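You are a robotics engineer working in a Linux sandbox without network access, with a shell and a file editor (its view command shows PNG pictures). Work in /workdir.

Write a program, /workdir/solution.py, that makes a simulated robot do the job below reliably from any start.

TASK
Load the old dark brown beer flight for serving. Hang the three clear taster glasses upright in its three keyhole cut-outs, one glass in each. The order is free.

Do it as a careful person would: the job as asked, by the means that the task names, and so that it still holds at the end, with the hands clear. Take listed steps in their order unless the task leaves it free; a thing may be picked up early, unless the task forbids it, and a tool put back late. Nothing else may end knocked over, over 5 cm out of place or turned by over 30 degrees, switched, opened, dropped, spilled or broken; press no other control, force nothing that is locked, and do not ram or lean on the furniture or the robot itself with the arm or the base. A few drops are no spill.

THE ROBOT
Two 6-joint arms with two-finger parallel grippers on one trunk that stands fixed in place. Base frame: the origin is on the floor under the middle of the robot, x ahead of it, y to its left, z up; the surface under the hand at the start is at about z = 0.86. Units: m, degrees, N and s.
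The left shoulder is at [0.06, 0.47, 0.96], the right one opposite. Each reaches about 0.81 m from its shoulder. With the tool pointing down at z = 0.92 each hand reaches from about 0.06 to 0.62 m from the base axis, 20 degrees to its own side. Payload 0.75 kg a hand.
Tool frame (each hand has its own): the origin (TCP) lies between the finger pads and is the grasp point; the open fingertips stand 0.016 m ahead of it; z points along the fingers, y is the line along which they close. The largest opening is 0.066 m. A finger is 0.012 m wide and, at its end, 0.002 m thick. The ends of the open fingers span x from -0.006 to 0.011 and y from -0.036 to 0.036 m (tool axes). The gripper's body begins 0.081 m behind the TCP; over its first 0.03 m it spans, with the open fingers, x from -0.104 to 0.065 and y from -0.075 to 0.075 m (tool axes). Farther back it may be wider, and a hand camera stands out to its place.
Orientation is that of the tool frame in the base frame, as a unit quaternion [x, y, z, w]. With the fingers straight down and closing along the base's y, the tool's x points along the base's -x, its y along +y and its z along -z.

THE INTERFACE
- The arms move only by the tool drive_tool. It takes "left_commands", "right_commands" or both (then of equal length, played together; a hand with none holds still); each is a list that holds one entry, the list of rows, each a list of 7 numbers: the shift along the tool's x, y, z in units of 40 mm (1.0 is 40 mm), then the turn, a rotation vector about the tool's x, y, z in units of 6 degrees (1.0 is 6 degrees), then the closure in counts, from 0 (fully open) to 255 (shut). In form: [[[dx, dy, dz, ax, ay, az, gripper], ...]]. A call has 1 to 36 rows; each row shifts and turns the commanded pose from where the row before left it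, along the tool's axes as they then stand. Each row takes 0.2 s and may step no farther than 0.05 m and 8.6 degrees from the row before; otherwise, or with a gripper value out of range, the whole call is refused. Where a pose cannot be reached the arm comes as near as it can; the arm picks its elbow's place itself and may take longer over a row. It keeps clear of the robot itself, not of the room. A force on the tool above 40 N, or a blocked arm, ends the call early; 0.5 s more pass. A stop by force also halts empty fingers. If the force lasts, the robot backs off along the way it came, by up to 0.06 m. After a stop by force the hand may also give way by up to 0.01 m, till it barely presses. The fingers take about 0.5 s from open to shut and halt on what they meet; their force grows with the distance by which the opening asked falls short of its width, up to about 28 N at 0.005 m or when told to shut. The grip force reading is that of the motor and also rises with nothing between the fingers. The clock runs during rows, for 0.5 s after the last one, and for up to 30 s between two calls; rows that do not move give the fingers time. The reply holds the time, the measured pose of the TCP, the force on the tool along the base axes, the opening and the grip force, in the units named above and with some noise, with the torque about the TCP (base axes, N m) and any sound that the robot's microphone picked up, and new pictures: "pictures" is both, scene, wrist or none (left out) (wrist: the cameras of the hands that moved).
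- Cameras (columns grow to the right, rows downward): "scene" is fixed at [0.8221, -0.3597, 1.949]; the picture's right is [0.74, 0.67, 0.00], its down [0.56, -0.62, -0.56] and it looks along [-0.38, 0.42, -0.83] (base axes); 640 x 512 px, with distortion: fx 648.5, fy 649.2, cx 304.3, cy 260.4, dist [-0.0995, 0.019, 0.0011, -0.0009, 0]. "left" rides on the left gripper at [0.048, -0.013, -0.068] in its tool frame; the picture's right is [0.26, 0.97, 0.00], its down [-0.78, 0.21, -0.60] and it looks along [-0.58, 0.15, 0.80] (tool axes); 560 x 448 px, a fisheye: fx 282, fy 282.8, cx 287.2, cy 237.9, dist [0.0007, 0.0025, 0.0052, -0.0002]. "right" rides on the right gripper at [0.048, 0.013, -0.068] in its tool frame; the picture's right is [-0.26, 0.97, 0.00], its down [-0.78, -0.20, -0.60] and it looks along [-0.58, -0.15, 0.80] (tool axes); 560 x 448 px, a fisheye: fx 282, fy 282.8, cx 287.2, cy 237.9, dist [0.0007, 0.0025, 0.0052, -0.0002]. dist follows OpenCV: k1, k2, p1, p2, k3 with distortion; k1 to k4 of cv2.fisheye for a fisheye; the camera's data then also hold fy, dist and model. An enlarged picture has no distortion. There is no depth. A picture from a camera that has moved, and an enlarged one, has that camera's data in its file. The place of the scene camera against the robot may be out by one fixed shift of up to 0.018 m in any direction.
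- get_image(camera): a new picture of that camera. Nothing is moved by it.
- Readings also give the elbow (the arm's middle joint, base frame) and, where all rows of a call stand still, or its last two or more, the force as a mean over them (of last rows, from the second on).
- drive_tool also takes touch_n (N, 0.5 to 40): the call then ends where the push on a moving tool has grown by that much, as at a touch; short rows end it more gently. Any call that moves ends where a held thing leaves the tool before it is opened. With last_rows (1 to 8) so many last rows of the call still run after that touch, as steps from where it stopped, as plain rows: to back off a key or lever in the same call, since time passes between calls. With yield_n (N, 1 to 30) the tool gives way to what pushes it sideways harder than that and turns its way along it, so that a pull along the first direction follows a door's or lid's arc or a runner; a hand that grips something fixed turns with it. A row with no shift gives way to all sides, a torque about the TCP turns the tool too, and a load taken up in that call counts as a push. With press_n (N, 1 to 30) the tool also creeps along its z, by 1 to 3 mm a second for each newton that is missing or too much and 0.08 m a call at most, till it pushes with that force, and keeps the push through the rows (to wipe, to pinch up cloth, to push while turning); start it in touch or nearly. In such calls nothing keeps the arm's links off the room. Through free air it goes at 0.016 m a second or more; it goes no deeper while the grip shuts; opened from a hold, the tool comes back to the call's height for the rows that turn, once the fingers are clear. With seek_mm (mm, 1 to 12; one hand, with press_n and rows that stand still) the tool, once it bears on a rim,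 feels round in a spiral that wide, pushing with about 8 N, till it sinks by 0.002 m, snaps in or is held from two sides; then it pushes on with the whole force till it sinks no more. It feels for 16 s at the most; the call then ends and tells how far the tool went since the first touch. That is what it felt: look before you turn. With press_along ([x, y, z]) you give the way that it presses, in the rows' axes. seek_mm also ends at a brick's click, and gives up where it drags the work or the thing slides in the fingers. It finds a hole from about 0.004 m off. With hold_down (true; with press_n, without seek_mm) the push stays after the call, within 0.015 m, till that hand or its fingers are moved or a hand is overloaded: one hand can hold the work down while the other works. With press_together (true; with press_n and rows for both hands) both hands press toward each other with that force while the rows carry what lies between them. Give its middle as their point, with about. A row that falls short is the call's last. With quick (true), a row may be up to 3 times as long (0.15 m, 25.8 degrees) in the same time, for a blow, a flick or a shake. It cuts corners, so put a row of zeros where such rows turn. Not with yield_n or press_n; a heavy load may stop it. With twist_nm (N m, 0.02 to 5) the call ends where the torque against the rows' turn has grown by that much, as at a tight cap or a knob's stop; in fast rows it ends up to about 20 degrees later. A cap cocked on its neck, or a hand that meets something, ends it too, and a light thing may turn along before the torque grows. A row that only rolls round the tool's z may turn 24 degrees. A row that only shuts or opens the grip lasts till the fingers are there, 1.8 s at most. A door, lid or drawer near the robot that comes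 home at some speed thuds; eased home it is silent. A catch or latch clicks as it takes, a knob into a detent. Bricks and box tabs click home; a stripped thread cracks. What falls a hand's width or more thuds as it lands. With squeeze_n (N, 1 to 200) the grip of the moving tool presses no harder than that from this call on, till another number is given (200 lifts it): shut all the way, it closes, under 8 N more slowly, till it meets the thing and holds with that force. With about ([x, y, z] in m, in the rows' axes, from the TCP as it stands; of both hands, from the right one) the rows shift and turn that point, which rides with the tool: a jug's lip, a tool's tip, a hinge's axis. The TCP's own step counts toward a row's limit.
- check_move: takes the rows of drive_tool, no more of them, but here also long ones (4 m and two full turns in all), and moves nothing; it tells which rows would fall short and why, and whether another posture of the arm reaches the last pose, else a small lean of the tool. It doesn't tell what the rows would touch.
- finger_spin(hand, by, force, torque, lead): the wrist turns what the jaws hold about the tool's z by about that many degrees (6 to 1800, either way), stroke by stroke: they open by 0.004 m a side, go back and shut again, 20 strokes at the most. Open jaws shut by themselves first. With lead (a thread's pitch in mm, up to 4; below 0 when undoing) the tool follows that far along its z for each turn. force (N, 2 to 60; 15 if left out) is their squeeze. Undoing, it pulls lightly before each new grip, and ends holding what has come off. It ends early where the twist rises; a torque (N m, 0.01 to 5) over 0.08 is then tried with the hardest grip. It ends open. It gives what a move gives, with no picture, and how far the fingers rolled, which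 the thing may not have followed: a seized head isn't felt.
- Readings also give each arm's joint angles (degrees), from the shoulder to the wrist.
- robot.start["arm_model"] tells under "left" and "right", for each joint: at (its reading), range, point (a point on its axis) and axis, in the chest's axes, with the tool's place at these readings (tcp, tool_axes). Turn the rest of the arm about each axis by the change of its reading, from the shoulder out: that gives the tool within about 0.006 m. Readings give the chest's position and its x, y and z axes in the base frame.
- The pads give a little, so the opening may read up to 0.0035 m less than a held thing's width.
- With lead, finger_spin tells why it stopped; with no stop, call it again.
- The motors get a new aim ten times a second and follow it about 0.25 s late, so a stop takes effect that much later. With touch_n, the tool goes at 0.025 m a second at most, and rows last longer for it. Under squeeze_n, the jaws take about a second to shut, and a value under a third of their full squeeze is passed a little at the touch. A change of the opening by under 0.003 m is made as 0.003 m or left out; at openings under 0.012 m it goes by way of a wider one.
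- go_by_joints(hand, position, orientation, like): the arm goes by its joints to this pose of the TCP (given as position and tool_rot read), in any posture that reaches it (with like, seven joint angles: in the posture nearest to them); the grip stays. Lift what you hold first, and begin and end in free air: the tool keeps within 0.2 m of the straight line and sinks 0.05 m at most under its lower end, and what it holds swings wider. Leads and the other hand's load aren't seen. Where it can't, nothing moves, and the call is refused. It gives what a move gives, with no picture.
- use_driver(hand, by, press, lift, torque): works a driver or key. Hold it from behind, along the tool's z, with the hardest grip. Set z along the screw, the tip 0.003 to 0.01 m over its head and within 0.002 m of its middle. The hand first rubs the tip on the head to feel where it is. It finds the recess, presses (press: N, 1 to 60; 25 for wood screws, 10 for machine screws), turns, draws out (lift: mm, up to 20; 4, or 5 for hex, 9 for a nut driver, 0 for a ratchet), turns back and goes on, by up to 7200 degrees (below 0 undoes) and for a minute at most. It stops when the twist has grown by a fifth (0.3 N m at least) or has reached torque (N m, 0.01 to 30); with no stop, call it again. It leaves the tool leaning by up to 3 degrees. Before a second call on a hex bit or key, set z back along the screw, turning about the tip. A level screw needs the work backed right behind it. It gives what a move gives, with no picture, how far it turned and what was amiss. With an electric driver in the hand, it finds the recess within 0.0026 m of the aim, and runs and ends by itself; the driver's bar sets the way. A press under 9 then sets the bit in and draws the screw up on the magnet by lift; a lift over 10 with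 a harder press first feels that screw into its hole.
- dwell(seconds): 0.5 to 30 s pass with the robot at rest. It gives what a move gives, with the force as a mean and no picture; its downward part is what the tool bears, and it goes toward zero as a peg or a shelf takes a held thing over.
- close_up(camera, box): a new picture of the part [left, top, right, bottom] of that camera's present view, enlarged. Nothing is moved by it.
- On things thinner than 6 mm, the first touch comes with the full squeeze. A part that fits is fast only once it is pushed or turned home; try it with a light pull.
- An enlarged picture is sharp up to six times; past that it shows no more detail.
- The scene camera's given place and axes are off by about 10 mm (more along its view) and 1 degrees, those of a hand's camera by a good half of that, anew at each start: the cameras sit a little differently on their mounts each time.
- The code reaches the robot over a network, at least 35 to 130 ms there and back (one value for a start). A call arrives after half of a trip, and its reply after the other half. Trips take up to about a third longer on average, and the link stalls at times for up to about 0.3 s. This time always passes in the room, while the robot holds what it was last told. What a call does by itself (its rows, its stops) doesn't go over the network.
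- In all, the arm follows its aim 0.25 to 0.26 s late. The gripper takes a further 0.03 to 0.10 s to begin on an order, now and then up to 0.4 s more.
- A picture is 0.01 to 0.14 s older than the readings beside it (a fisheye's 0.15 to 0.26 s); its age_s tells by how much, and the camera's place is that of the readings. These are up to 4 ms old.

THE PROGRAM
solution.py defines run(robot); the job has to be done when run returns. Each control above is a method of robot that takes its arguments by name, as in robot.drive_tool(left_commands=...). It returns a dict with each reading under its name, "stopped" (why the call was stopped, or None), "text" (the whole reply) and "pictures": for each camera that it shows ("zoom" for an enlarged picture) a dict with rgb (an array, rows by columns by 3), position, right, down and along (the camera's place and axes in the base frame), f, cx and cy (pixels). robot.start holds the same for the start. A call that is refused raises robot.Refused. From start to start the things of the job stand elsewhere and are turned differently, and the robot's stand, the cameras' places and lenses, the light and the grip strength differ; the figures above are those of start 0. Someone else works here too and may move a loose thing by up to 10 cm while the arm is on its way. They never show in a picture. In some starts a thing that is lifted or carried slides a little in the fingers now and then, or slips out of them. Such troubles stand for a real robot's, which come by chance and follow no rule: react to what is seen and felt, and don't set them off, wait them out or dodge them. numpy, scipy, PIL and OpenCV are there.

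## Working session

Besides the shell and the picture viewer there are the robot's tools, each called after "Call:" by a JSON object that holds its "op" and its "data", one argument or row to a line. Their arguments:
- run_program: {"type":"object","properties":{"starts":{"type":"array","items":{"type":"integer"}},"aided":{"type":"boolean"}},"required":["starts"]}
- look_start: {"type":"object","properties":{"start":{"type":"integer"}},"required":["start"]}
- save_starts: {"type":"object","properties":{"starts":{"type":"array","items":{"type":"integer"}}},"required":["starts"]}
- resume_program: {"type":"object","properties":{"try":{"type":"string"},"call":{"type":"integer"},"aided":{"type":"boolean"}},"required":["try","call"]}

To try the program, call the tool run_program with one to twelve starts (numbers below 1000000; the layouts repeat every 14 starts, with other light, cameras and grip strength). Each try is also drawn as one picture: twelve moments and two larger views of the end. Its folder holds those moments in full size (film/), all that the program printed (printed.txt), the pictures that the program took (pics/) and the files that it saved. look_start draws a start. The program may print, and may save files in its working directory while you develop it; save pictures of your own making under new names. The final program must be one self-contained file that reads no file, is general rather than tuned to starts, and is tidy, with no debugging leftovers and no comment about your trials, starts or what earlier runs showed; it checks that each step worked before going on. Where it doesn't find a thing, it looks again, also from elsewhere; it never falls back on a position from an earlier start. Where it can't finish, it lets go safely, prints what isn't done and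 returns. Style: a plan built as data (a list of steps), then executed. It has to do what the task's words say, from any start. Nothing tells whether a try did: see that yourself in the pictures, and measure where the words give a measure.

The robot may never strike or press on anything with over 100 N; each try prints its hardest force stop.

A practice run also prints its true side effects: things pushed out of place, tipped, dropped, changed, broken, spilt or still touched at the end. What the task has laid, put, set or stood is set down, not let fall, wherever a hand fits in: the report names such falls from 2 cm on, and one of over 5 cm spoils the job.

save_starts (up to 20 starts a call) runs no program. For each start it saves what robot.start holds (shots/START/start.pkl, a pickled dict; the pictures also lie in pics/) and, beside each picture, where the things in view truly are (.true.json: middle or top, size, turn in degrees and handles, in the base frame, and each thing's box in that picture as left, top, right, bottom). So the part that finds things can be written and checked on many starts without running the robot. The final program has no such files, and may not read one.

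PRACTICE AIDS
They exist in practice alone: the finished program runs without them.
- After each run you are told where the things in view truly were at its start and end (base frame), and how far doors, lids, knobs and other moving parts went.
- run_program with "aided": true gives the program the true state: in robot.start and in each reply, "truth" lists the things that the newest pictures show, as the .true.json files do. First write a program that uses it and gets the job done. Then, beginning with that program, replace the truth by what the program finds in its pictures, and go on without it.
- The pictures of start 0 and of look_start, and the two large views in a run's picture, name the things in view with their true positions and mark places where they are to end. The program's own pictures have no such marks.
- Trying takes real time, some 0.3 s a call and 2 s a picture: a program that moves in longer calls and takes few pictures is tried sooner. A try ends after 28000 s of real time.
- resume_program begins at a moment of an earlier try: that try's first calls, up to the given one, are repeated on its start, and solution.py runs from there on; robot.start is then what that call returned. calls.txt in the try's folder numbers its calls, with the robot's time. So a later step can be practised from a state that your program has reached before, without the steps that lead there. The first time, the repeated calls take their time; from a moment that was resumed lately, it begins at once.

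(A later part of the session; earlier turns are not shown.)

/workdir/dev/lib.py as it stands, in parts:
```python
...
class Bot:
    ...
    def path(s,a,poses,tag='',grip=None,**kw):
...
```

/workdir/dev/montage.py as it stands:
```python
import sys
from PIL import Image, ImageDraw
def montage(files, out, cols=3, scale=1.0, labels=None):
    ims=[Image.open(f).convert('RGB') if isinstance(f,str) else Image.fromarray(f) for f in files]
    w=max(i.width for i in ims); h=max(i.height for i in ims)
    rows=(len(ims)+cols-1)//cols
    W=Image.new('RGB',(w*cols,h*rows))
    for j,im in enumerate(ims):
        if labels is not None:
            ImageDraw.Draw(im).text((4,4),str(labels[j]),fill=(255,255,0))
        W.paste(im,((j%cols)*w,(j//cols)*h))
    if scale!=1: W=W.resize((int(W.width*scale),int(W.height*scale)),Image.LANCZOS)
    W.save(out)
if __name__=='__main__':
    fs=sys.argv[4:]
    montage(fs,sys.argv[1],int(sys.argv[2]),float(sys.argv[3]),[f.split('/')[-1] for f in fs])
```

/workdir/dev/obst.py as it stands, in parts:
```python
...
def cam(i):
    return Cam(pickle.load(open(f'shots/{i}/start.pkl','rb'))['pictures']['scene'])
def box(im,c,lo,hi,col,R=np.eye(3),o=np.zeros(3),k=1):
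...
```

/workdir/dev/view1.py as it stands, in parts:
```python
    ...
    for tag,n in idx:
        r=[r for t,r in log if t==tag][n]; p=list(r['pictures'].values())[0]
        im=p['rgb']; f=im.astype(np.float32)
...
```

View /tmp/m.png

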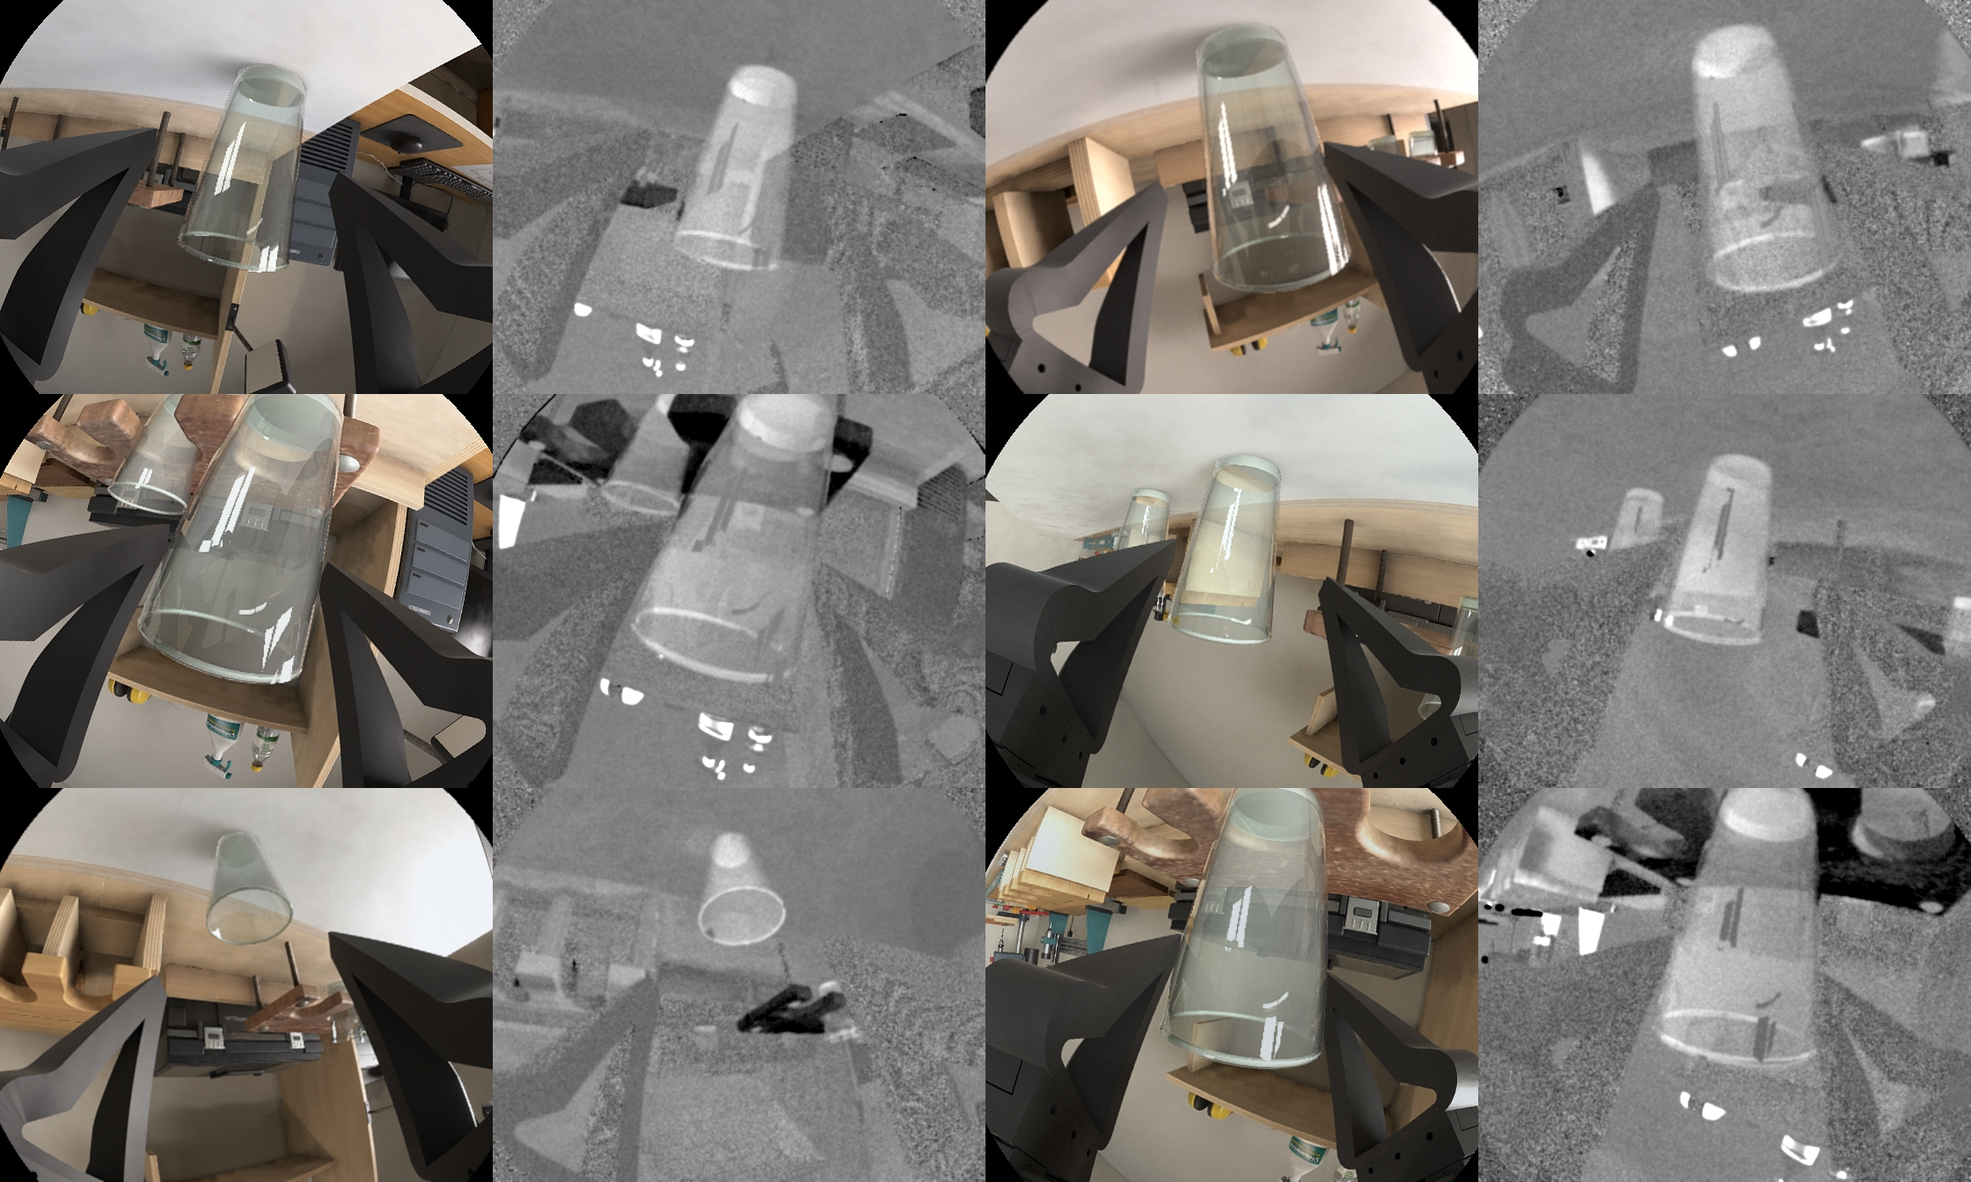

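```bash
cd /workdir; cat > dev/view2.py <<'EOF'
import sys; sys.path.insert(0,'dev')
from geo import *
from montage import montage
ims=[]
for i in range(12):
    im=pickle.load(open(f'shots/{i}/start.pkl','rb'))['pictures']['scene']['rgb']; f=im.astype(np.float32)
    g=(f[...,1]-0.5*(f[...,0]+f[...,2]))/(f.mean(-1)+25); g=cv2.GaussianBlur(g,(0,0),0.8)
    ims+= [np.repeat(np.clip(128+(g-np.median(g))*2000,0,255).astype(np.uint8)[...,None],3,-1)]
montage(ims,'/tmp/m.png',4,0.75)
EOF
python3 dev/view2.py
```

```text
(no output)
```

View /tmp/m.png

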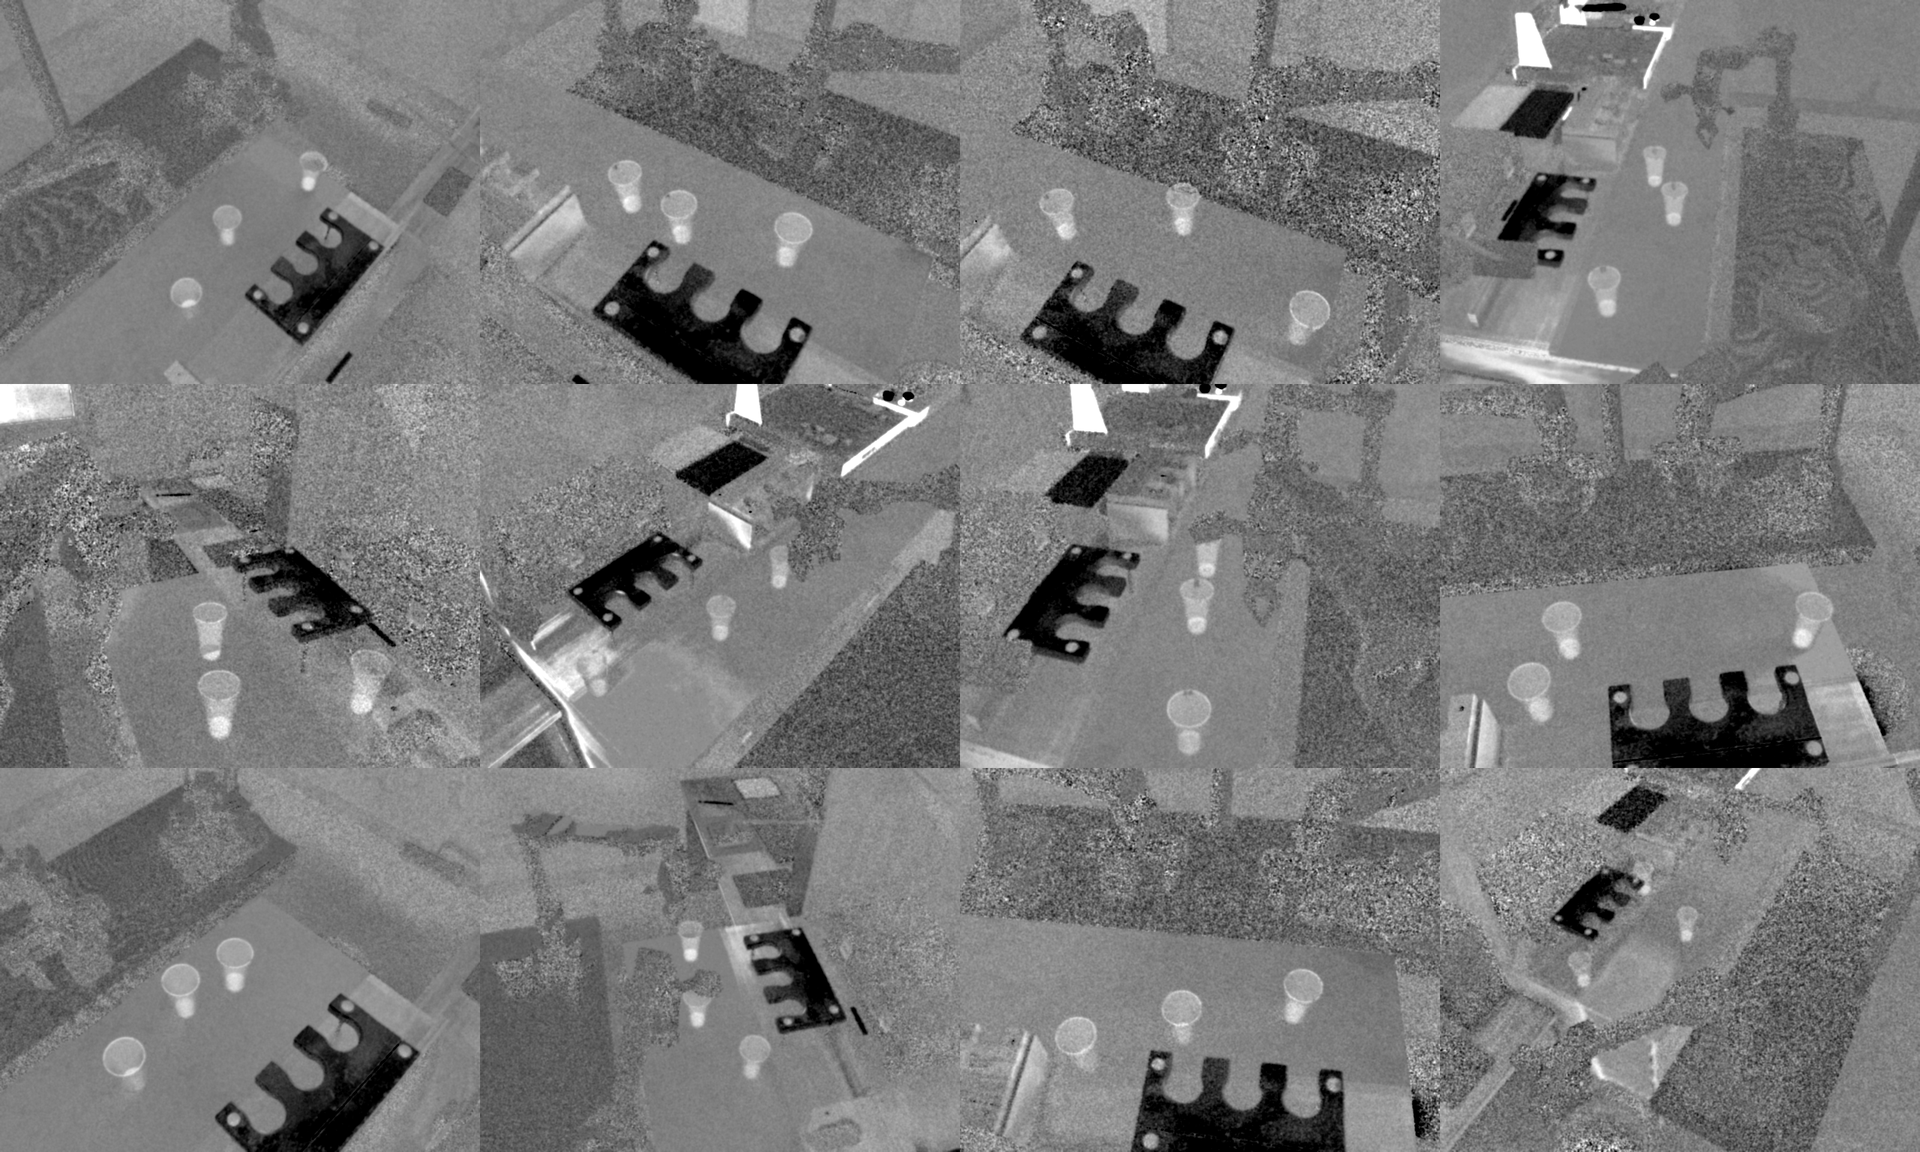

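```bash
cd /workdir; ls; ls dev runs; cat dev/arm.py; cat dev/geo.py
```

```text
dev
pics
runs
shots
solution.py
start0
dev:
__pycache__
arm.py
fit1.py
geo.py
lib.py
montage.py
obst.py
view1.py
view2.py

runs:
002_start7
003_start8
004_start0
004_start1
005_start0
006_start0
import itertools
import numpy as np
from scipy.spatial.transform import Rotation as Rot

UP = np.array([0.0, 0.0, 1.0])
def heading(az): return np.array([np.cos(az), np.sin(az), 0.0])
def tool_axes(az, pitch):
    z = np.cos(pitch) * heading(az) - np.sin(pitch) * UP
    y = heading(az + np.pi / 2)
    return np.stack([np.cross(y, z), y, z], 1)

class Stopped(Exception): pass

class Arm:
    LAG = np.radians([[0.15, 1.6, 0.0, 0.3, 0.2, 0.2], [-0.15, -0.2, -0.9, -0.3, -0.4, -0.2]])
    def __init__(self, link, side):
        self.link, self.side = link, side
        model = link.robot.start['arm_model'][side]
        pts = np.array(model['point'])
        self.shoulder = pts[1] + link.robot.start['chest position']
        self.upper, self.fore, self.hand = (np.linalg.norm(a - b) for a, b in ((pts[3], pts[1]), (pts[5], pts[3]), (np.array(model['tcp']), pts[5])))
        self.aim = self.pose()
        self.lag = self.LAG.copy()
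        self.grip = 0
    def pose(self):
        s = self.link.state
        return np.array(s[self.side + '_position']), Rot.from_quat(s[self.side + '_tool_rot']).as_matrix()
    def width(self): return self.link.state[self.side + '_width']
    def bearing(self, p): return np.arctan2(p[1] - self.shoulder[1], p[0] - self.shoulder[0])
    def stance(self, p, pitch, swing=0.0, roll=0.0):
        return np.array(p, float), tool_axes(self.bearing(p) + swing, pitch) @ Rot.from_rotvec(roll * UP).as_matrix()
    def stretch(self, pose): return np.linalg.norm(pose[0] - self.hand * pose[1][:, 2] - self.shoulder)
    def joints(self, pose):
        p, R = pose
        d = p - self.hand * R[:, 2] - self.shoulder
        az = np.arctan2(d[1], d[0])
        bend = np.arccos(np.clip((d @ d - self.upper ** 2 - self.fore ** 2) / (2 * self.upper * self.fore), -1, 1))
        rise = np.arctan2(d[2], np.hypot(d[0], d[1])) + np.arctan2(self.fore * np.sin(bend), self.upper + self.fore * np.cos(bend))
        return np.r_[az, rise, bend, Rot.from_matrix(tool_axes(az, bend - rise).T @ R).as_euler('ZYZ')]
    def place(self, q):
        fore = tool_axes(q[0], q[2] - q[1])
        R = fore @ Rot.from_euler('ZYZ', q[3:]).as_matrix()
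        return self.shoulder + self.upper * tool_axes(q[0], -q[1])[:, 2] + self.fore * fore[:, 2] + self.hand * R[:, 2], R
    def send(self, poses, **options):
        rows, (p, R) = [], self.aim
        for p1, R1 in poses:
            rows.append([*(R.T @ (p1 - p) / 0.04), *(Rot.from_matrix(R.T @ R1).as_rotvec(degrees=True) / 6), self.grip])
            p, R = p1, R1
        for i in range(0, len(rows), 36):
            reply = self.link.call('drive_tool', **{self.side + '_commands': [np.array(rows[i:i + 36], float).tolist()]}, **options)
            self.aim = poses[:i + 36][-1]
            if reply['stopped']:
                print('STOPPED', reply['text'])
                self.aim = self.pose()
                raise Stopped(reply['stopped'])
    def spread(self, qs, step, turn=0.09):
        out = [qs[0]]
        for a, b in zip(qs, qs[1:]):
            probe = [self.place(a + (b - a) * t) for t in np.linspace(0, 1, 5)]
            n = max(max(np.linalg.norm(v[0] - u[0]) / step, Rot.from_matrix(u[1].T @ v[1]).magnitude() / turn) for u, v in zip(probe, probe[1:]))
            n = max(1, int(np.ceil(4 * n)))
            out += [a + (b - a) * k / n for k in range(1, n + 1)]
        return out
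    def leap(self, pose):
        self.link.call('go_by_joints', hand=self.side, position=pose[0].tolist(), orientation=Rot.from_matrix(pose[1]).as_quat().tolist(), like=self.link.state[self.side + '_joint angles'])
        self.aim = pose
        print('leap', self.side, np.round((self.pose()[0]-pose[0])*1000,1), np.degrees(self.joints(pose)-self.joints(self.pose())).round(2), self.link.state[self.side + '_ft_force'], self.link.state['time'])
    def follow(self, qs, step):
        here = self.joints(self.pose())
        path = self.spread([here] + list(qs), step)
        lag, way, rows = self.joints(self.aim) - here, np.zeros(6), []
        for a, b in zip(path, path[1:]):
            moving = np.abs(b - a) > np.radians(0.03)
            way = np.where(moving, np.sign(b - a), way)
            new = np.where(moving, np.where(b > a, *self.lag), lag)
            if not rows and np.abs(new - lag).max() > np.radians(0.3):
                rows.append(a + lag + 0.85 * (new - lag))
            lag = new
            rows.append(b + lag)
        poses = [self.place(q) for q in rows]
        self.send(poses + poses[-1:])
        seen = rows[-1] - self.joints(self.pose())
        self.link.trace.append((self.side, path[-1], way, seen, rows[-1] - path[-1], self.link.state[self.side + '_joint angles'], self.grip, step, here, self.link.state[self.side + '_ft_force'], self.link.state[self.side + '_ft_torque']))
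        for k, sign in enumerate((1, -1)):
            learn = (way == sign) & np.array([1, 1, 1, 0, 1, 0], bool)
            self.lag[k] = np.where(learn, np.clip(seen, self.LAG[k] - 0.025, self.LAG[k] + 0.025), self.lag[k])
    def travel(self, *poses, step=0.025):
        self.follow([self.joints(p) for p in poses], step)
    def glide(self, *goals, step=0.008, tol=0.001, tries=4):
        qs, (p, R) = [], self.pose()
        for p1, R1 in goals:
            n = max(1, int(np.ceil(np.linalg.norm(p1 - p) / step * 1.05)))
            turn = Rot.from_matrix(R.T @ R1).as_rotvec()
            qs += [self.joints((p + (p1 - p) * t, R @ Rot.from_rotvec(turn * t).as_matrix())) for t in np.arange(1, n + 1) / n]
            p, R = p1, R1
        self.follow(qs, step)
        errs=[np.round((self.pose()[0] - p)*1000,1).tolist()]
        for _ in range(tries):
            q, miss = self.joints(self.pose()), p - self.pose()[0]
            J = np.stack([self.place(q + 1e-4 * e)[0] - self.place(q)[0] for e in np.eye(6)[:3]], 1) / 1e-4
            dq = np.linalg.solve(J, miss)
            dq[np.abs(dq) * np.linalg.norm(J, axis=0) < tol * np.array([0.7, 1.5, 1.0])] = 0
            if not dq.any() or np.linalg.norm(miss) < tol: break
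            self.follow([q + np.r_[dq, 0, 0, 0]], step); errs.append(np.round((self.pose()[0] - p)*1000,1).tolist())
        self.errs=errs
    def set_grip(self, closure, **options):
        self.grip = closure
        self.send([self.aim] * 4, **options)
import numpy as np, cv2, pickle, json
from scipy.spatial.transform import Rotation as Rot
from scipy.optimize import least_squares
class Cam:
    def __init__(s,p):
        s.p=np.array(p['position'],float)
        R=np.array([p['right'],p['down'],p['along']],float).T
        u,_,v=np.linalg.svd(R); s.R=u@v
        s.f=np.array([p['f'],p.get('fy',p['f'])]); s.c=np.array([p['cx'],p['cy']])
        s.model=p.get('model'); s.d=np.array(p.get('dist',[0]*5),float); s.rgb=p.get('rgb')
    def moved(s,x):
        import copy
        c=copy.copy(s); c.p=s.p+x[:3]; c.R=Rot.from_rotvec(x[3:6]).as_matrix()@s.R; return c
    def proj(s,P):
        q=(np.asarray(P,float)-s.p)@s.R
        if s.model=='fisheye':
            r=np.hypot(q[...,0],q[...,1])+1e-12; t=np.arctan2(r,q[...,2]); t2=t*t; d=s.d
            td=t*(1+t2*(d[0]+t2*(d[1]+t2*(d[2]+t2*d[3]))))
            xy=q[...,:2]*(td/r)[...,None]
        else:
            xy=q[...,:2]/q[...,2:]
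            if s.model=='radial':
                x,y=xy[...,0],xy[...,1]; r2=x*x+y*y; k1,k2,p1,p2,k3=s.d
                g=1+r2*(k1+r2*(k2+r2*k3))
                xy=np.stack([x*g+2*p1*x*y+p2*(r2+2*x*x),y*g+p1*(r2+2*y*y)+2*p2*x*y],-1)
        return xy*s.f+s.c
    def ray(s,uv):
        xy=(np.asarray(uv,float)-s.c)/s.f
        if s.model=='fisheye':
            td=np.linalg.norm(xy,axis=-1)+1e-12; t=td.copy(); d=s.d
            for _ in range(8):
                t2=t*t; t=td/(1+t2*(d[0]+t2*(d[1]+t2*(d[2]+t2*d[3]))))
            q=np.concatenate([xy*(np.sin(t)/td)[...,None],np.cos(t)[...,None]],-1)
        else:
            if s.model=='radial':
                sh=xy.shape; xy=cv2.undistortPoints(xy.reshape(-1,1,2),np.eye(3),s.d).reshape(sh)
            q=np.concatenate([xy,np.ones(xy.shape[:-1]+(1,))],-1); q/=np.linalg.norm(q,axis=-1,keepdims=True)
        return q@s.R.T
    def onz(s,uv,z):
        d=s.ray(uv); return s.p+d*((z-s.p[2])/d[...,2])[...,None]
def circ(c,r,z,n=60):
    a=np.linspace(0,2*np.pi,n,endpoint=False); return np.stack([c[0]+r*np.cos(a),c[1]+r*np.sin(a),np.full(n,z)],1)
```

```bash
cd /workdir; cat solution.py; cat dev/montage.py; cat dev/obst.py | head -40
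```

```text
import sys; sys.path.insert(0,'/workdir/dev')
import pickle, json
from arm import *
np.set_printoptions(precision=4,suppress=True,linewidth=200)
rad=np.radians
KNOWN=('stopped','text','time','chest position','chest axes','truth','pictures','taken','stops so far')
class Link:
    def __init__(s,robot): s.robot=robot; s.state=robot.start; s.log=[('start',robot.start)]; s.trace=[]; s.n=0; s.truth=robot.start['truth']
    def call(s,name,tag=None,**kw):
        r=getattr(s.robot,name)(**kw); s.n+=1
        if 'left_position' in r: s.state=r
        if r.get('pictures'):
            s.truth=r['truth']; s.log.append((tag,dict(s.state,**r)))
        for k in r:
            if k not in KNOWN and not k.startswith(('left_','right_','left joints','right joints')): print('EXTRA',s.n,k,r[k])
        if name=='drive_tool':
            for line in r['text'].split('\n'):
                if line.split(':')[0] not in r: print('LINE',s.n,line)
        return r
    def pic(s,cam,tag): return s.call('get_image',tag=tag,camera=cam)
    def glasses(s): return [t for t in s.truth if 'glass' in t['name']]
    def near(s,p): return min(s.glasses(),key=lambda t:np.linalg.norm(np.array(t['centre'])[:2]-p[:2])+0.3*abs(t['centre'][2]-p[2]))
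def run(robot):
    L=Link(robot)
    try: main(L)
    except Stopped:
        L.pic('scene','stop'); print(L.glasses()); L.call('dwell',seconds=2); L.pic('scene','stop'); L.pic('left','stop'); L.pic('right','stop'); print(L.glasses())
    finally: pickle.dump((L.log,L.trace),open('log.pkl','wb'))
def park(A,first=False):
    s=1 if A.side=='left' else -1
    p=A.shoulder+0.27*heading(rad(-10*s)); p[2]=1.10
    (A.leap if first else A.travel)(A.stance(p,rad(70)))
def main(L):
    arms={s:Arm(L,s) for s in ('left','right')}
    for A in arms.values():
        park(A,True)
    L.pic('scene','park')
    hs=[t for t in L.truth if 'keyhole' in t['name']][0]
    H0=np.array(hs['top'])+[0,{'first':-0.09,'second':0,'third':0.09}[hs['name'].split()[3]],0]
    G=sorted([np.array(t['centre']) for t in L.glasses()],key=lambda g:-g[1]); print(G,H0)
    Hs=[H0+[0,0.09,0],H0,H0-[0,0.09,0]]
    far=np.hypot(*(Hs[2][:2]-arms['right'].shoulder[:2]))>0.74
    if far: plan=[('left',G[1],2),('left',G[0],1),('left',G[2],0)]
    else: plan=[('left',G[0],1),('left',G[1],0),('right',G[2],2)] if np.hypot(*(G[1][:2]-arms['left'].shoulder[:2]))<0.7 else [('left',G[0],1),('right',G[1],2)]
    if far and G[2][0]>0.55: plan=plan[:2]
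    front=H0[0]-0.05
    for n,(side,g,h) in enumerate(plan):
        A=arms[side]; pitch=rad(30); H=Hs[h]; SW=swing=rad(18 if side=='left' else -18)
        if g[0]>front+0.03: swing=rad(5)-A.bearing(g)
        def say(tag):
            t=L.near(A.pose()[0]-[0,0,0.03]+0.03*A.pose()[1][:,2])
            print(f"{n} {tag:6s} #{L.n} t={L.state['time']} p={A.pose()[0]} w={A.width()} g={t['centre']} tilt={t['tilt']} J={L.state[side+'_joint angles'][4:]} errs={getattr(A,'errs','')}"); A.errs=''
        def shot(tag): L.pic(side,tag); say(tag)
        def at(c,back,z,pitch=pitch,swing=swing):
            az=A.bearing(c)+swing
            return np.array([c[0],c[1],z])-back*heading(az),tool_axes(az,pitch)
        while A.stretch(at(H,0,1.065,pitch,SW))>0.595 and pitch>rad(15): pitch-=rad(2.5)
        at.__defaults__=(pitch,swing); print('pitch',np.degrees(pitch))
        for attempt in range(4):
            gate=max(0.075,(g[0]-front+0.13)/np.cos(A.bearing(g)+swing))
            A.travel(at(g,gate,1.055,rad(60))); shot('look')
            for tag,back,z in (('look',0,0),('d1',gate,1.015),('d2',gate,0.99),('d3',gate,0.965),('pre',0.06,0.935),('near',0.03,0.935)):
                if z:
                    if tag=='d1': A.travel(at(g,back,z))
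                    elif tag=='pre' and gate>0.08: A.glide(at(g,gate,0.94),at(g,back,z),step=0.012,tol=0.002)
                    else: A.glide(at(g,back,z),step=0.012,tol=0.001 if tag=='near' else 0.002 if tag=='pre' else 0.01)
                    shot(tag)
                g1=np.array(L.near(g)['centre'])
                if np.linalg.norm(g1-g)>0.005:
                    print('MOVED',g,g1); g=g1; p,R=A.pose(); A.glide((np.r_[p[:2],1.05],R),tol=0.01); L.pic('scene','moved'); g=np.array(L.near(g)['centre']); print(g); break
            else: break
        A.glide(at(g,0.0,0.935),at(g,0,0.944),step=0.006); shot('in')
        A.set_grip(255,squeeze_n=15); shot('shut')
        if gate>0.08: A.glide(at(g,0,0.96),at(g,gate,0.96),at(g,gate,1.065),step=0.015,tol=0.01)
        else: A.glide(at(g,0,1.065),step=0.015,tol=0.01)
        shot('lift')
        A.travel(at(H,0.09,1.065,swing=SW),step=0.02); shot('face')
        A.glide(at(H,0.05,1.065,swing=SW),tol=0.003); shot('face2')
        def off(): return np.array(L.near(A.pose()[0]-[0,0,0.03])['centre'])-A.pose()[0]
        for t in L.truth:
            if 'keyhole' in t['name'] and ['first','second','third'][h] in t['name']:
                if np.linalg.norm(np.array(t['top'])-H)>0.003: print('FLIGHT MOVED',t)
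                H=np.array(t['top'])
        def over(z): 
            return A.stance(np.array([H[0],H[1],z+0.0525])-off(),pitch,SW)
        A.glide(over(0.977)); shot('over')
        A.glide(over(0.94)); shot('mid')
        A.glide(over(0.909),step=0.005,tries=2); shot('seat')
        A.set_grip(0); shot('open')
        p,R=A.pose(); d=heading(A.bearing(p)+SW)
        A.glide((p-0.02*d,R),(p-0.04*d+0.005*UP,R),(p-0.08*d+0.03*UP,R),step=0.006,tol=0.01); shot('back')
        A.travel(A.stance(p-0.16*d+0.09*UP,rad(50),SW)); shot('check')
        if n+1==len(plan) or plan[n+1][0]!=side: park(A)
        L.pic('scene','after')
    print([(t['centre'],t['tilt']) for t in L.glasses()])
import sys
from PIL import Image, ImageDraw
def montage(files, out, cols=3, scale=1.0, labels=None):
    ims=[Image.open(f).convert('RGB') if isinstance(f,str) else Image.fromarray(f) for f in files]
    w=max(i.width for i in ims); h=max(i.height for i in ims)
    rows=(len(ims)+cols-1)//cols
    W=Image.new('RGB',(w*cols,h*rows))
    for j,im in enumerate(ims):
        if labels is not None:
            ImageDraw.Draw(im).text((4,4),str(labels[j]),fill=(255,255,0))
        W.paste(im,((j%cols)*w,(j//cols)*h))
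    if scale!=1: W=W.resize((int(W.width*scale),int(W.height*scale)),Image.LANCZOS)
    W.save(out)
if __name__=='__main__':
    fs=sys.argv[4:]
    montage(fs,sys.argv[1],int(sys.argv[2]),float(sys.argv[3]),[f.split('/')[-1] for f in fs])
import sys; sys.path.insert(0,'dev')
from geo import *
from montage import montage
FL={0:(.633,.1),1:(.583,.15),2:(.583,.05),3:(.633,.1),4:(.683,.05),5:(.633,.1),6:(.633,.05),7:(.633,.1),8:(.633,.1),9:(.633,.15),10:(.583,.1),11:(.633,.15),12:(.583,.05),13:(.633,.1)}
def cam(i):
    return Cam(pickle.load(open(f'shots/{i}/start.pkl','rb'))['pictures']['scene'])
def box(im,c,lo,hi,col,R=np.eye(3),o=np.zeros(3),k=1):
    P=np.array([[x,y,z] for x in (lo[0],hi[0]) for y in (lo[1],hi[1]) for z in (lo[2],hi[2])])@R.T+o
    uv=(c.proj(P)*k).round().astype(int)
    for a in range(8):
        for b in (1,2,4):
            if not a&b: cv2.line(im,tuple(uv[a]),tuple(uv[a|b]),col,1)
if __name__=='__main__':
    ims=[]
    for i in (0,2,3,4,5,9):
        c=cam(i); im=c.rgb.copy(); o=np.array([*FL[i],0])
        box(im,c,(-0.16,0.27,1.12),(-0.06,0.35,1.16),(255,0,0),o=o)
        box(im,c,(-0.084,-0.651,0.86),(0.078,-0.349,0.985),(0,255,0),o=o)
        box(im,c,(-0.08,-0.15,0.949),(0.08,0.15,0.969),(0,255,255),o=o)
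        box(im,c,(-0.383,-1,0.86),(0.15,0.30,0.86),(255,255,0),o=o)
        s=pickle.load(open(f'shots/{i}/start.pkl','rb'))
        for a in ('left','right'):
            R=Rot.from_quat(s[a+'_tool_rot']).as_matrix(); p=np.array(s[a+'_position'])
            box(im,c,(-0.104,-0.03,-0.125),(-0.045,0.03,-0.065),(255,0,255),R,p)
            box(im,c,(-0.03,-0.075,-0.111),(0.035,0.075,-0.081),(255,128,0),R,p)
        ims.append(im)
    montage(ims,'/tmp/m.png',3)
```

```bash
cd /workdir; cat dev/view1.py dev/view2.py dev/fit1.py; ls runs/*; python3 - <<'E'
import pickle
log,tr=pickle.load(open('runs/006_start0/log.pkl','rb'))
print([t for t,r in log])
r=log[3][1]
print({k:v for k,v in r.items() if k not in('pictures','text')})
print({k:v for k,v in list(r['pictures'].values())[0].items() if k!='rgb'})
E
```

```text
import sys; sys.path.insert(0,'dev')
from geo import *
from montage import montage
ims=[]
for run,idx in (('006_start0',(('pre',0),('near',2),('face',1))),('004_start1',(('pre',1),('look',2),('face2',0)))):
    log,tr=pickle.load(open(f'runs/{run}/log.pkl','rb'))
    for tag,n in idx:
        r=[r for t,r in log if t==tag][n]; p=list(r['pictures'].values())[0]
        im=p['rgb']; f=im.astype(np.float32)
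        g=(f[...,1]-0.5*(f[...,0]+f[...,2]))/(f.mean(-1)+25); g=cv2.GaussianBlur(g,(0,0),0.8)
        ims+= [im, np.repeat(np.clip(128+(g-np.median(g))*2000,0,255).astype(np.uint8)[...,None],3,-1)]
montage(ims,'/tmp/m.png',4,0.88)
import sys; sys.path.insert(0,'dev')
from geo import *
from montage import montage
ims=[]
for i in range(12):
    im=pickle.load(open(f'shots/{i}/start.pkl','rb'))['pictures']['scene']['rgb']; f=im.astype(np.float32)
    g=(f[...,1]-0.5*(f[...,0]+f[...,2]))/(f.mean(-1)+25); g=cv2.GaussianBlur(g,(0,0),0.8)
    ims+= [np.repeat(np.clip(128+(g-np.median(g))*2000,0,255).astype(np.uint8)[...,None],3,-1)]
montage(ims,'/tmp/m.png',4,0.75)
import sys; sys.path.insert(0,'dev')
from geo import *
o=pickle.load(open('runs/002_start7/out.pkl','rb'))
C={k:Cam(o[k]['pictures']['zoom']) for k in ('g1','g2','f1','f2')}
S=Cam(o['start']['pictures']['scene'])
obs=[('f1',(90,171),(0.575,-0.033,0.970)),('f2',(408,107),(0.577,0.2345,0.970)),('f2',(513,421),(0.693,0.233,0.970)),
 ('g1',(283,158),(0.405,-0.122,0.964)),('g2',(292,186),(0.526,-0.172,0.964))]
def res(x):
    r=[C[k].moved(x).proj(P)-uv for k,uv,P in obs]
    r.append(3*(S.moved(x).proj((0.44,0.32,0.964))-(40+1378/3,260+110/3)))
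    return np.concatenate(r+[x[:3]/0.015,x[3:]/0.02])
s=least_squares(res,np.zeros(6)); print(s.x,np.round(s.fun,1))
# rectified board
x0,y0=0.633,0.1; k=5000
X,Y=np.meshgrid(np.arange(-0.09,0.09,1/k),np.arange(-0.16,0.16,1/k),indexing='ij')
P=np.stack([X+x0,Y+y0,np.full_like(X,0.969)],-1)
out=None
for n in ('f1','f2'):
    uv=C[n].moved(s.x).proj(P).astype(np.float32)
    im=cv2.remap(C[n].rgb,uv[...,0],uv[...,1],cv2.INTER_LINEAR)
    out=im if out is None else np.where((im.sum(-1)>0)[...,None]&(Y>0)[...,None],im,out)
out=out.copy()
for g in np.arange(-0.16,0.161,0.01):
    c=int(round((g+0.16)*k)); cv2.line(out,(c,0),(c,899),(0,255,255) if abs(g*100)%5<0.01 or abs(g*100)%5>4.99 else (0,120,120),1)
for g in np.arange(-0.09,0.091,0.01):
    c=int(round((g+0.09)*k)); cv2.line(out,(0,c),(1599,c),(0,255,255) if abs(g*100)%5<0.01 or abs(g*100)%5>4.99 else (0,120,120),1)
cv2.imwrite('/tmp/rect.png',out[...,::-1])
ims=[]
for n,c in (('g1',(0.405,-0.122)),('g2',(0.526,-0.172))):
    cam=C[n].moved(s.x); im=cv2.resize(cam.rgb,None,fx=2,fy=2,interpolation=cv2.INTER_CUBIC)
    for r,z in ((0.033,0.964),(0.022,0.8605),(0.0275,0.912)):
        for uv in cam.proj(circ(c,r,z)): cv2.circle(im,tuple(np.round(uv*2+0.5).astype(int)),1,(255,0,0),-1)
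    ims.append(im[50:1000,250:1000])
cv2.imwrite('/tmp/gl.png',np.hstack(ims)[...,::-1])
runs/002_start7:
calls.txt
film
film.png
out.pkl
pics
printed.txt
solution.py

runs/003_start8:
calls.txt
film
film.png
log.pkl
pics
printed.txt
solution.py

runs/004_start0:
calls.txt
film
film.png
log.pkl
pics
printed.txt
solution.py

runs/004_start1:
calls.txt
film
film.png
log.pkl
pics
printed.txt
solution.py

runs/005_start0:
calls.txt
film
film.png
log.pkl
pics
printed.txt
solution.py

runs/006_start0:
calls.txt
film
film.png
log.pkl
pics
printed.txt
solution.py
['start', 'park', 'look', 'd1', 'd2', 'd3', 'pre', 'near', 'in', 'shut', 'lift', 'face', 'face2', 'over', 'mid', 'seat', 'open', 'back', 'check', 'after', 'look', 'd1', 'd2', 'd3', 'pre', 'near', 'in', 'shut', 'lift', 'face', 'face2', 'over', 'mid', 'seat', 'open', 'back', 'check', 'after', 'look', 'd1', 'd2', 'd3', 'pre', 'near', 'in', 'shut', 'lift', 'face', 'face2', 'over', 'mid', 'seat', 'open', 'back', 'check', 'after']
{'stopped': None, 'time': 7.8, 'left_position': [0.3694, 0.3373, 1.0215], 'left_tool_rot': [0.005, 0.863, -0.009, 0.505], 'left_ft_force': [8.6, -7.9, 2.3], 'left_ft_torque': [0.14, 0.04, 0.34], 'left_width': 0.066, 'left_finger_force': 0.1, 'left_joint angles': [43.5, -26.6, 0.0, 143.5, -76.1, 37.1, 97.4], 'left_elbow': [0.001, 0.5258, 1.255], 'right_position': [0.3268, -0.422, 1.0945], 'right_tool_rot': [-0.085, 0.983, 0.015, 0.161], 'right_ft_force': [8.0, 2.3, 5.4], 'right_ft_torque': [-0.06, 0.3, 0.02], 'right_width': 0.066, 'right_finger_force': 0.0, 'right_joint angles': [10.1, -28.5, 0.0, 112.5, 0.1, 77.5, 0.1], 'right_elbow': [-0.0299, -0.486, 1.2521], "left joints allow a turn about the tool's z of": [270.0, -70.0], 'chest position': [-0.0001, 0.0, 0.9602], 'chest axes': [[1.0, 0.0, 0.0],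 [0.0, 1.0, 0.0], [0.0, 0.0, 1.0]], 'truth': [{'name': 'taster glass', 'centre': [0.443, 0.336, 0.913], 'size': [0.067, 0.065, 0.105], 'yaw': 38.0, 'tilt': 0, 'foot_top_z': [0.86, 0.965]}, {'name': 'old beer flight first keyhole', 'top': [0.602, 0.19, 0.906], 'size': [0.054, 0.054], 'yaw': -90.0}, {'name': 'taster glass', 'centre': [0.394, 0.067, 0.913], 'size': [0.067, 0.065, 0.105], 'yaw': 132.0, 'tilt': 0, 'foot_top_z': [0.86, 0.965]}, {'name': 'old beer flight second keyhole', 'top': [0.602, 0.1, 0.906], 'size': [0.054, 0.054], 'yaw': -90.0}, {'name': 'taster glass', 'centre': [0.457, -0.13, 0.913], 'size': [0.067, 0.065, 0.105], 'yaw': -159.0, 'tilt': 0, 'foot_top_z': [0.86, 0.965]}, {'name': 'old beer flight third keyhole', 'top': [0.601, 0.01, 0.906], 'size': [0.054, 0.054], 'yaw': -90.0}, {'name': 'work light button', 'centre': [0.51, 0.418, 1.153], 'handles': [[0.508, 0.418, 1.153]], 'moves': 'slides', 'axis': [1.0, 0.08, 0.0], 'now': -0.0, 'shut_open': [0.0, 0.002]}, {'name': 'grimy carriage bolt', 'centre': [0.577, 0.234, 0.917], 'size': [0.022, 0.021, 0.113], 'yaw': -90.0, 'tilt': 0, 'foot_top_z': [0.86, 0.973]}, {'name': 'oak flight board', 'centre': [0.63, -0.4, 0.975], 'size': [0.302, 0.162, 0.02], 'yaw': -90.0, 'tilt': 0, 'foot_top_z': [0.965, 0.985]}, {'name': 'assembly cradle', 'centre': [0.63, -0.4, 0.912], 'size': [0.319, 0.162, 0.105], 'yaw': -90.0, 'tilt': 0, 'foot_top_z': [0.86, 0.965]}, {'name': 'grimy carriage bolt', 'centre': [0.693, 0.233, 0.917], 'size': [0.022, 0.021, 0.113], 'yaw': -90.0, 'tilt': 0, 'foot_top_z': [0.86, 0.973]}, {'name': 'old beer flight', 'centre': [0.633, 0.1, 0.959], 'size': [0.302, 0.162, 0.02], 'yaw': -90.0, 'tilt': 0, 'foot_top_z': [0.949, 0.969]}, {'name': 'top tool drawer', 'centre': [0.452, 0.069, 0.713], 'handles':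 [[0.224, 0.069, 0.745]], 'moves': 'slides', 'axis': [-1.0, 0.0, 0.0], 'now': 0.0, 'shut_open': [0.0, 0.36]}, {'name': 'top supply drawer', 'centre': [0.452, -0.549, 0.713], 'handles': [[0.224, -0.549, 0.745]], 'moves': 'slides', 'axis': [-1.0, 0.0, 0.0], 'now': 0.0, 'shut_open': [0.0, 0.36]}, {'name': 'small-headed carriage bolt', 'centre': [0.575, -0.033, 0.917], 'size': [0.02, 0.019, 0.113], 'yaw': -90.0, 'tilt': 0, 'foot_top_z': [0.86, 0.973]}], 'taken': ''}
{'position': array([0.2874, 0.3268, 1.0134]), 'right': array([-0.1063,  0.9664, -0.2342]), 'down': array([-0.1373,  0.219 ,  0.966 ]), 'along': array([0.9848, 0.1348, 0.1094]), 'f': 282.0, 'cx': 287.2, 'cy': 237.9, 'fy': 282.8, 'dist': array([ 0.0007,  0.0025,  0.0052, -0.0002]), 'model': 'fisheye', 'age_s': 0.234}
```

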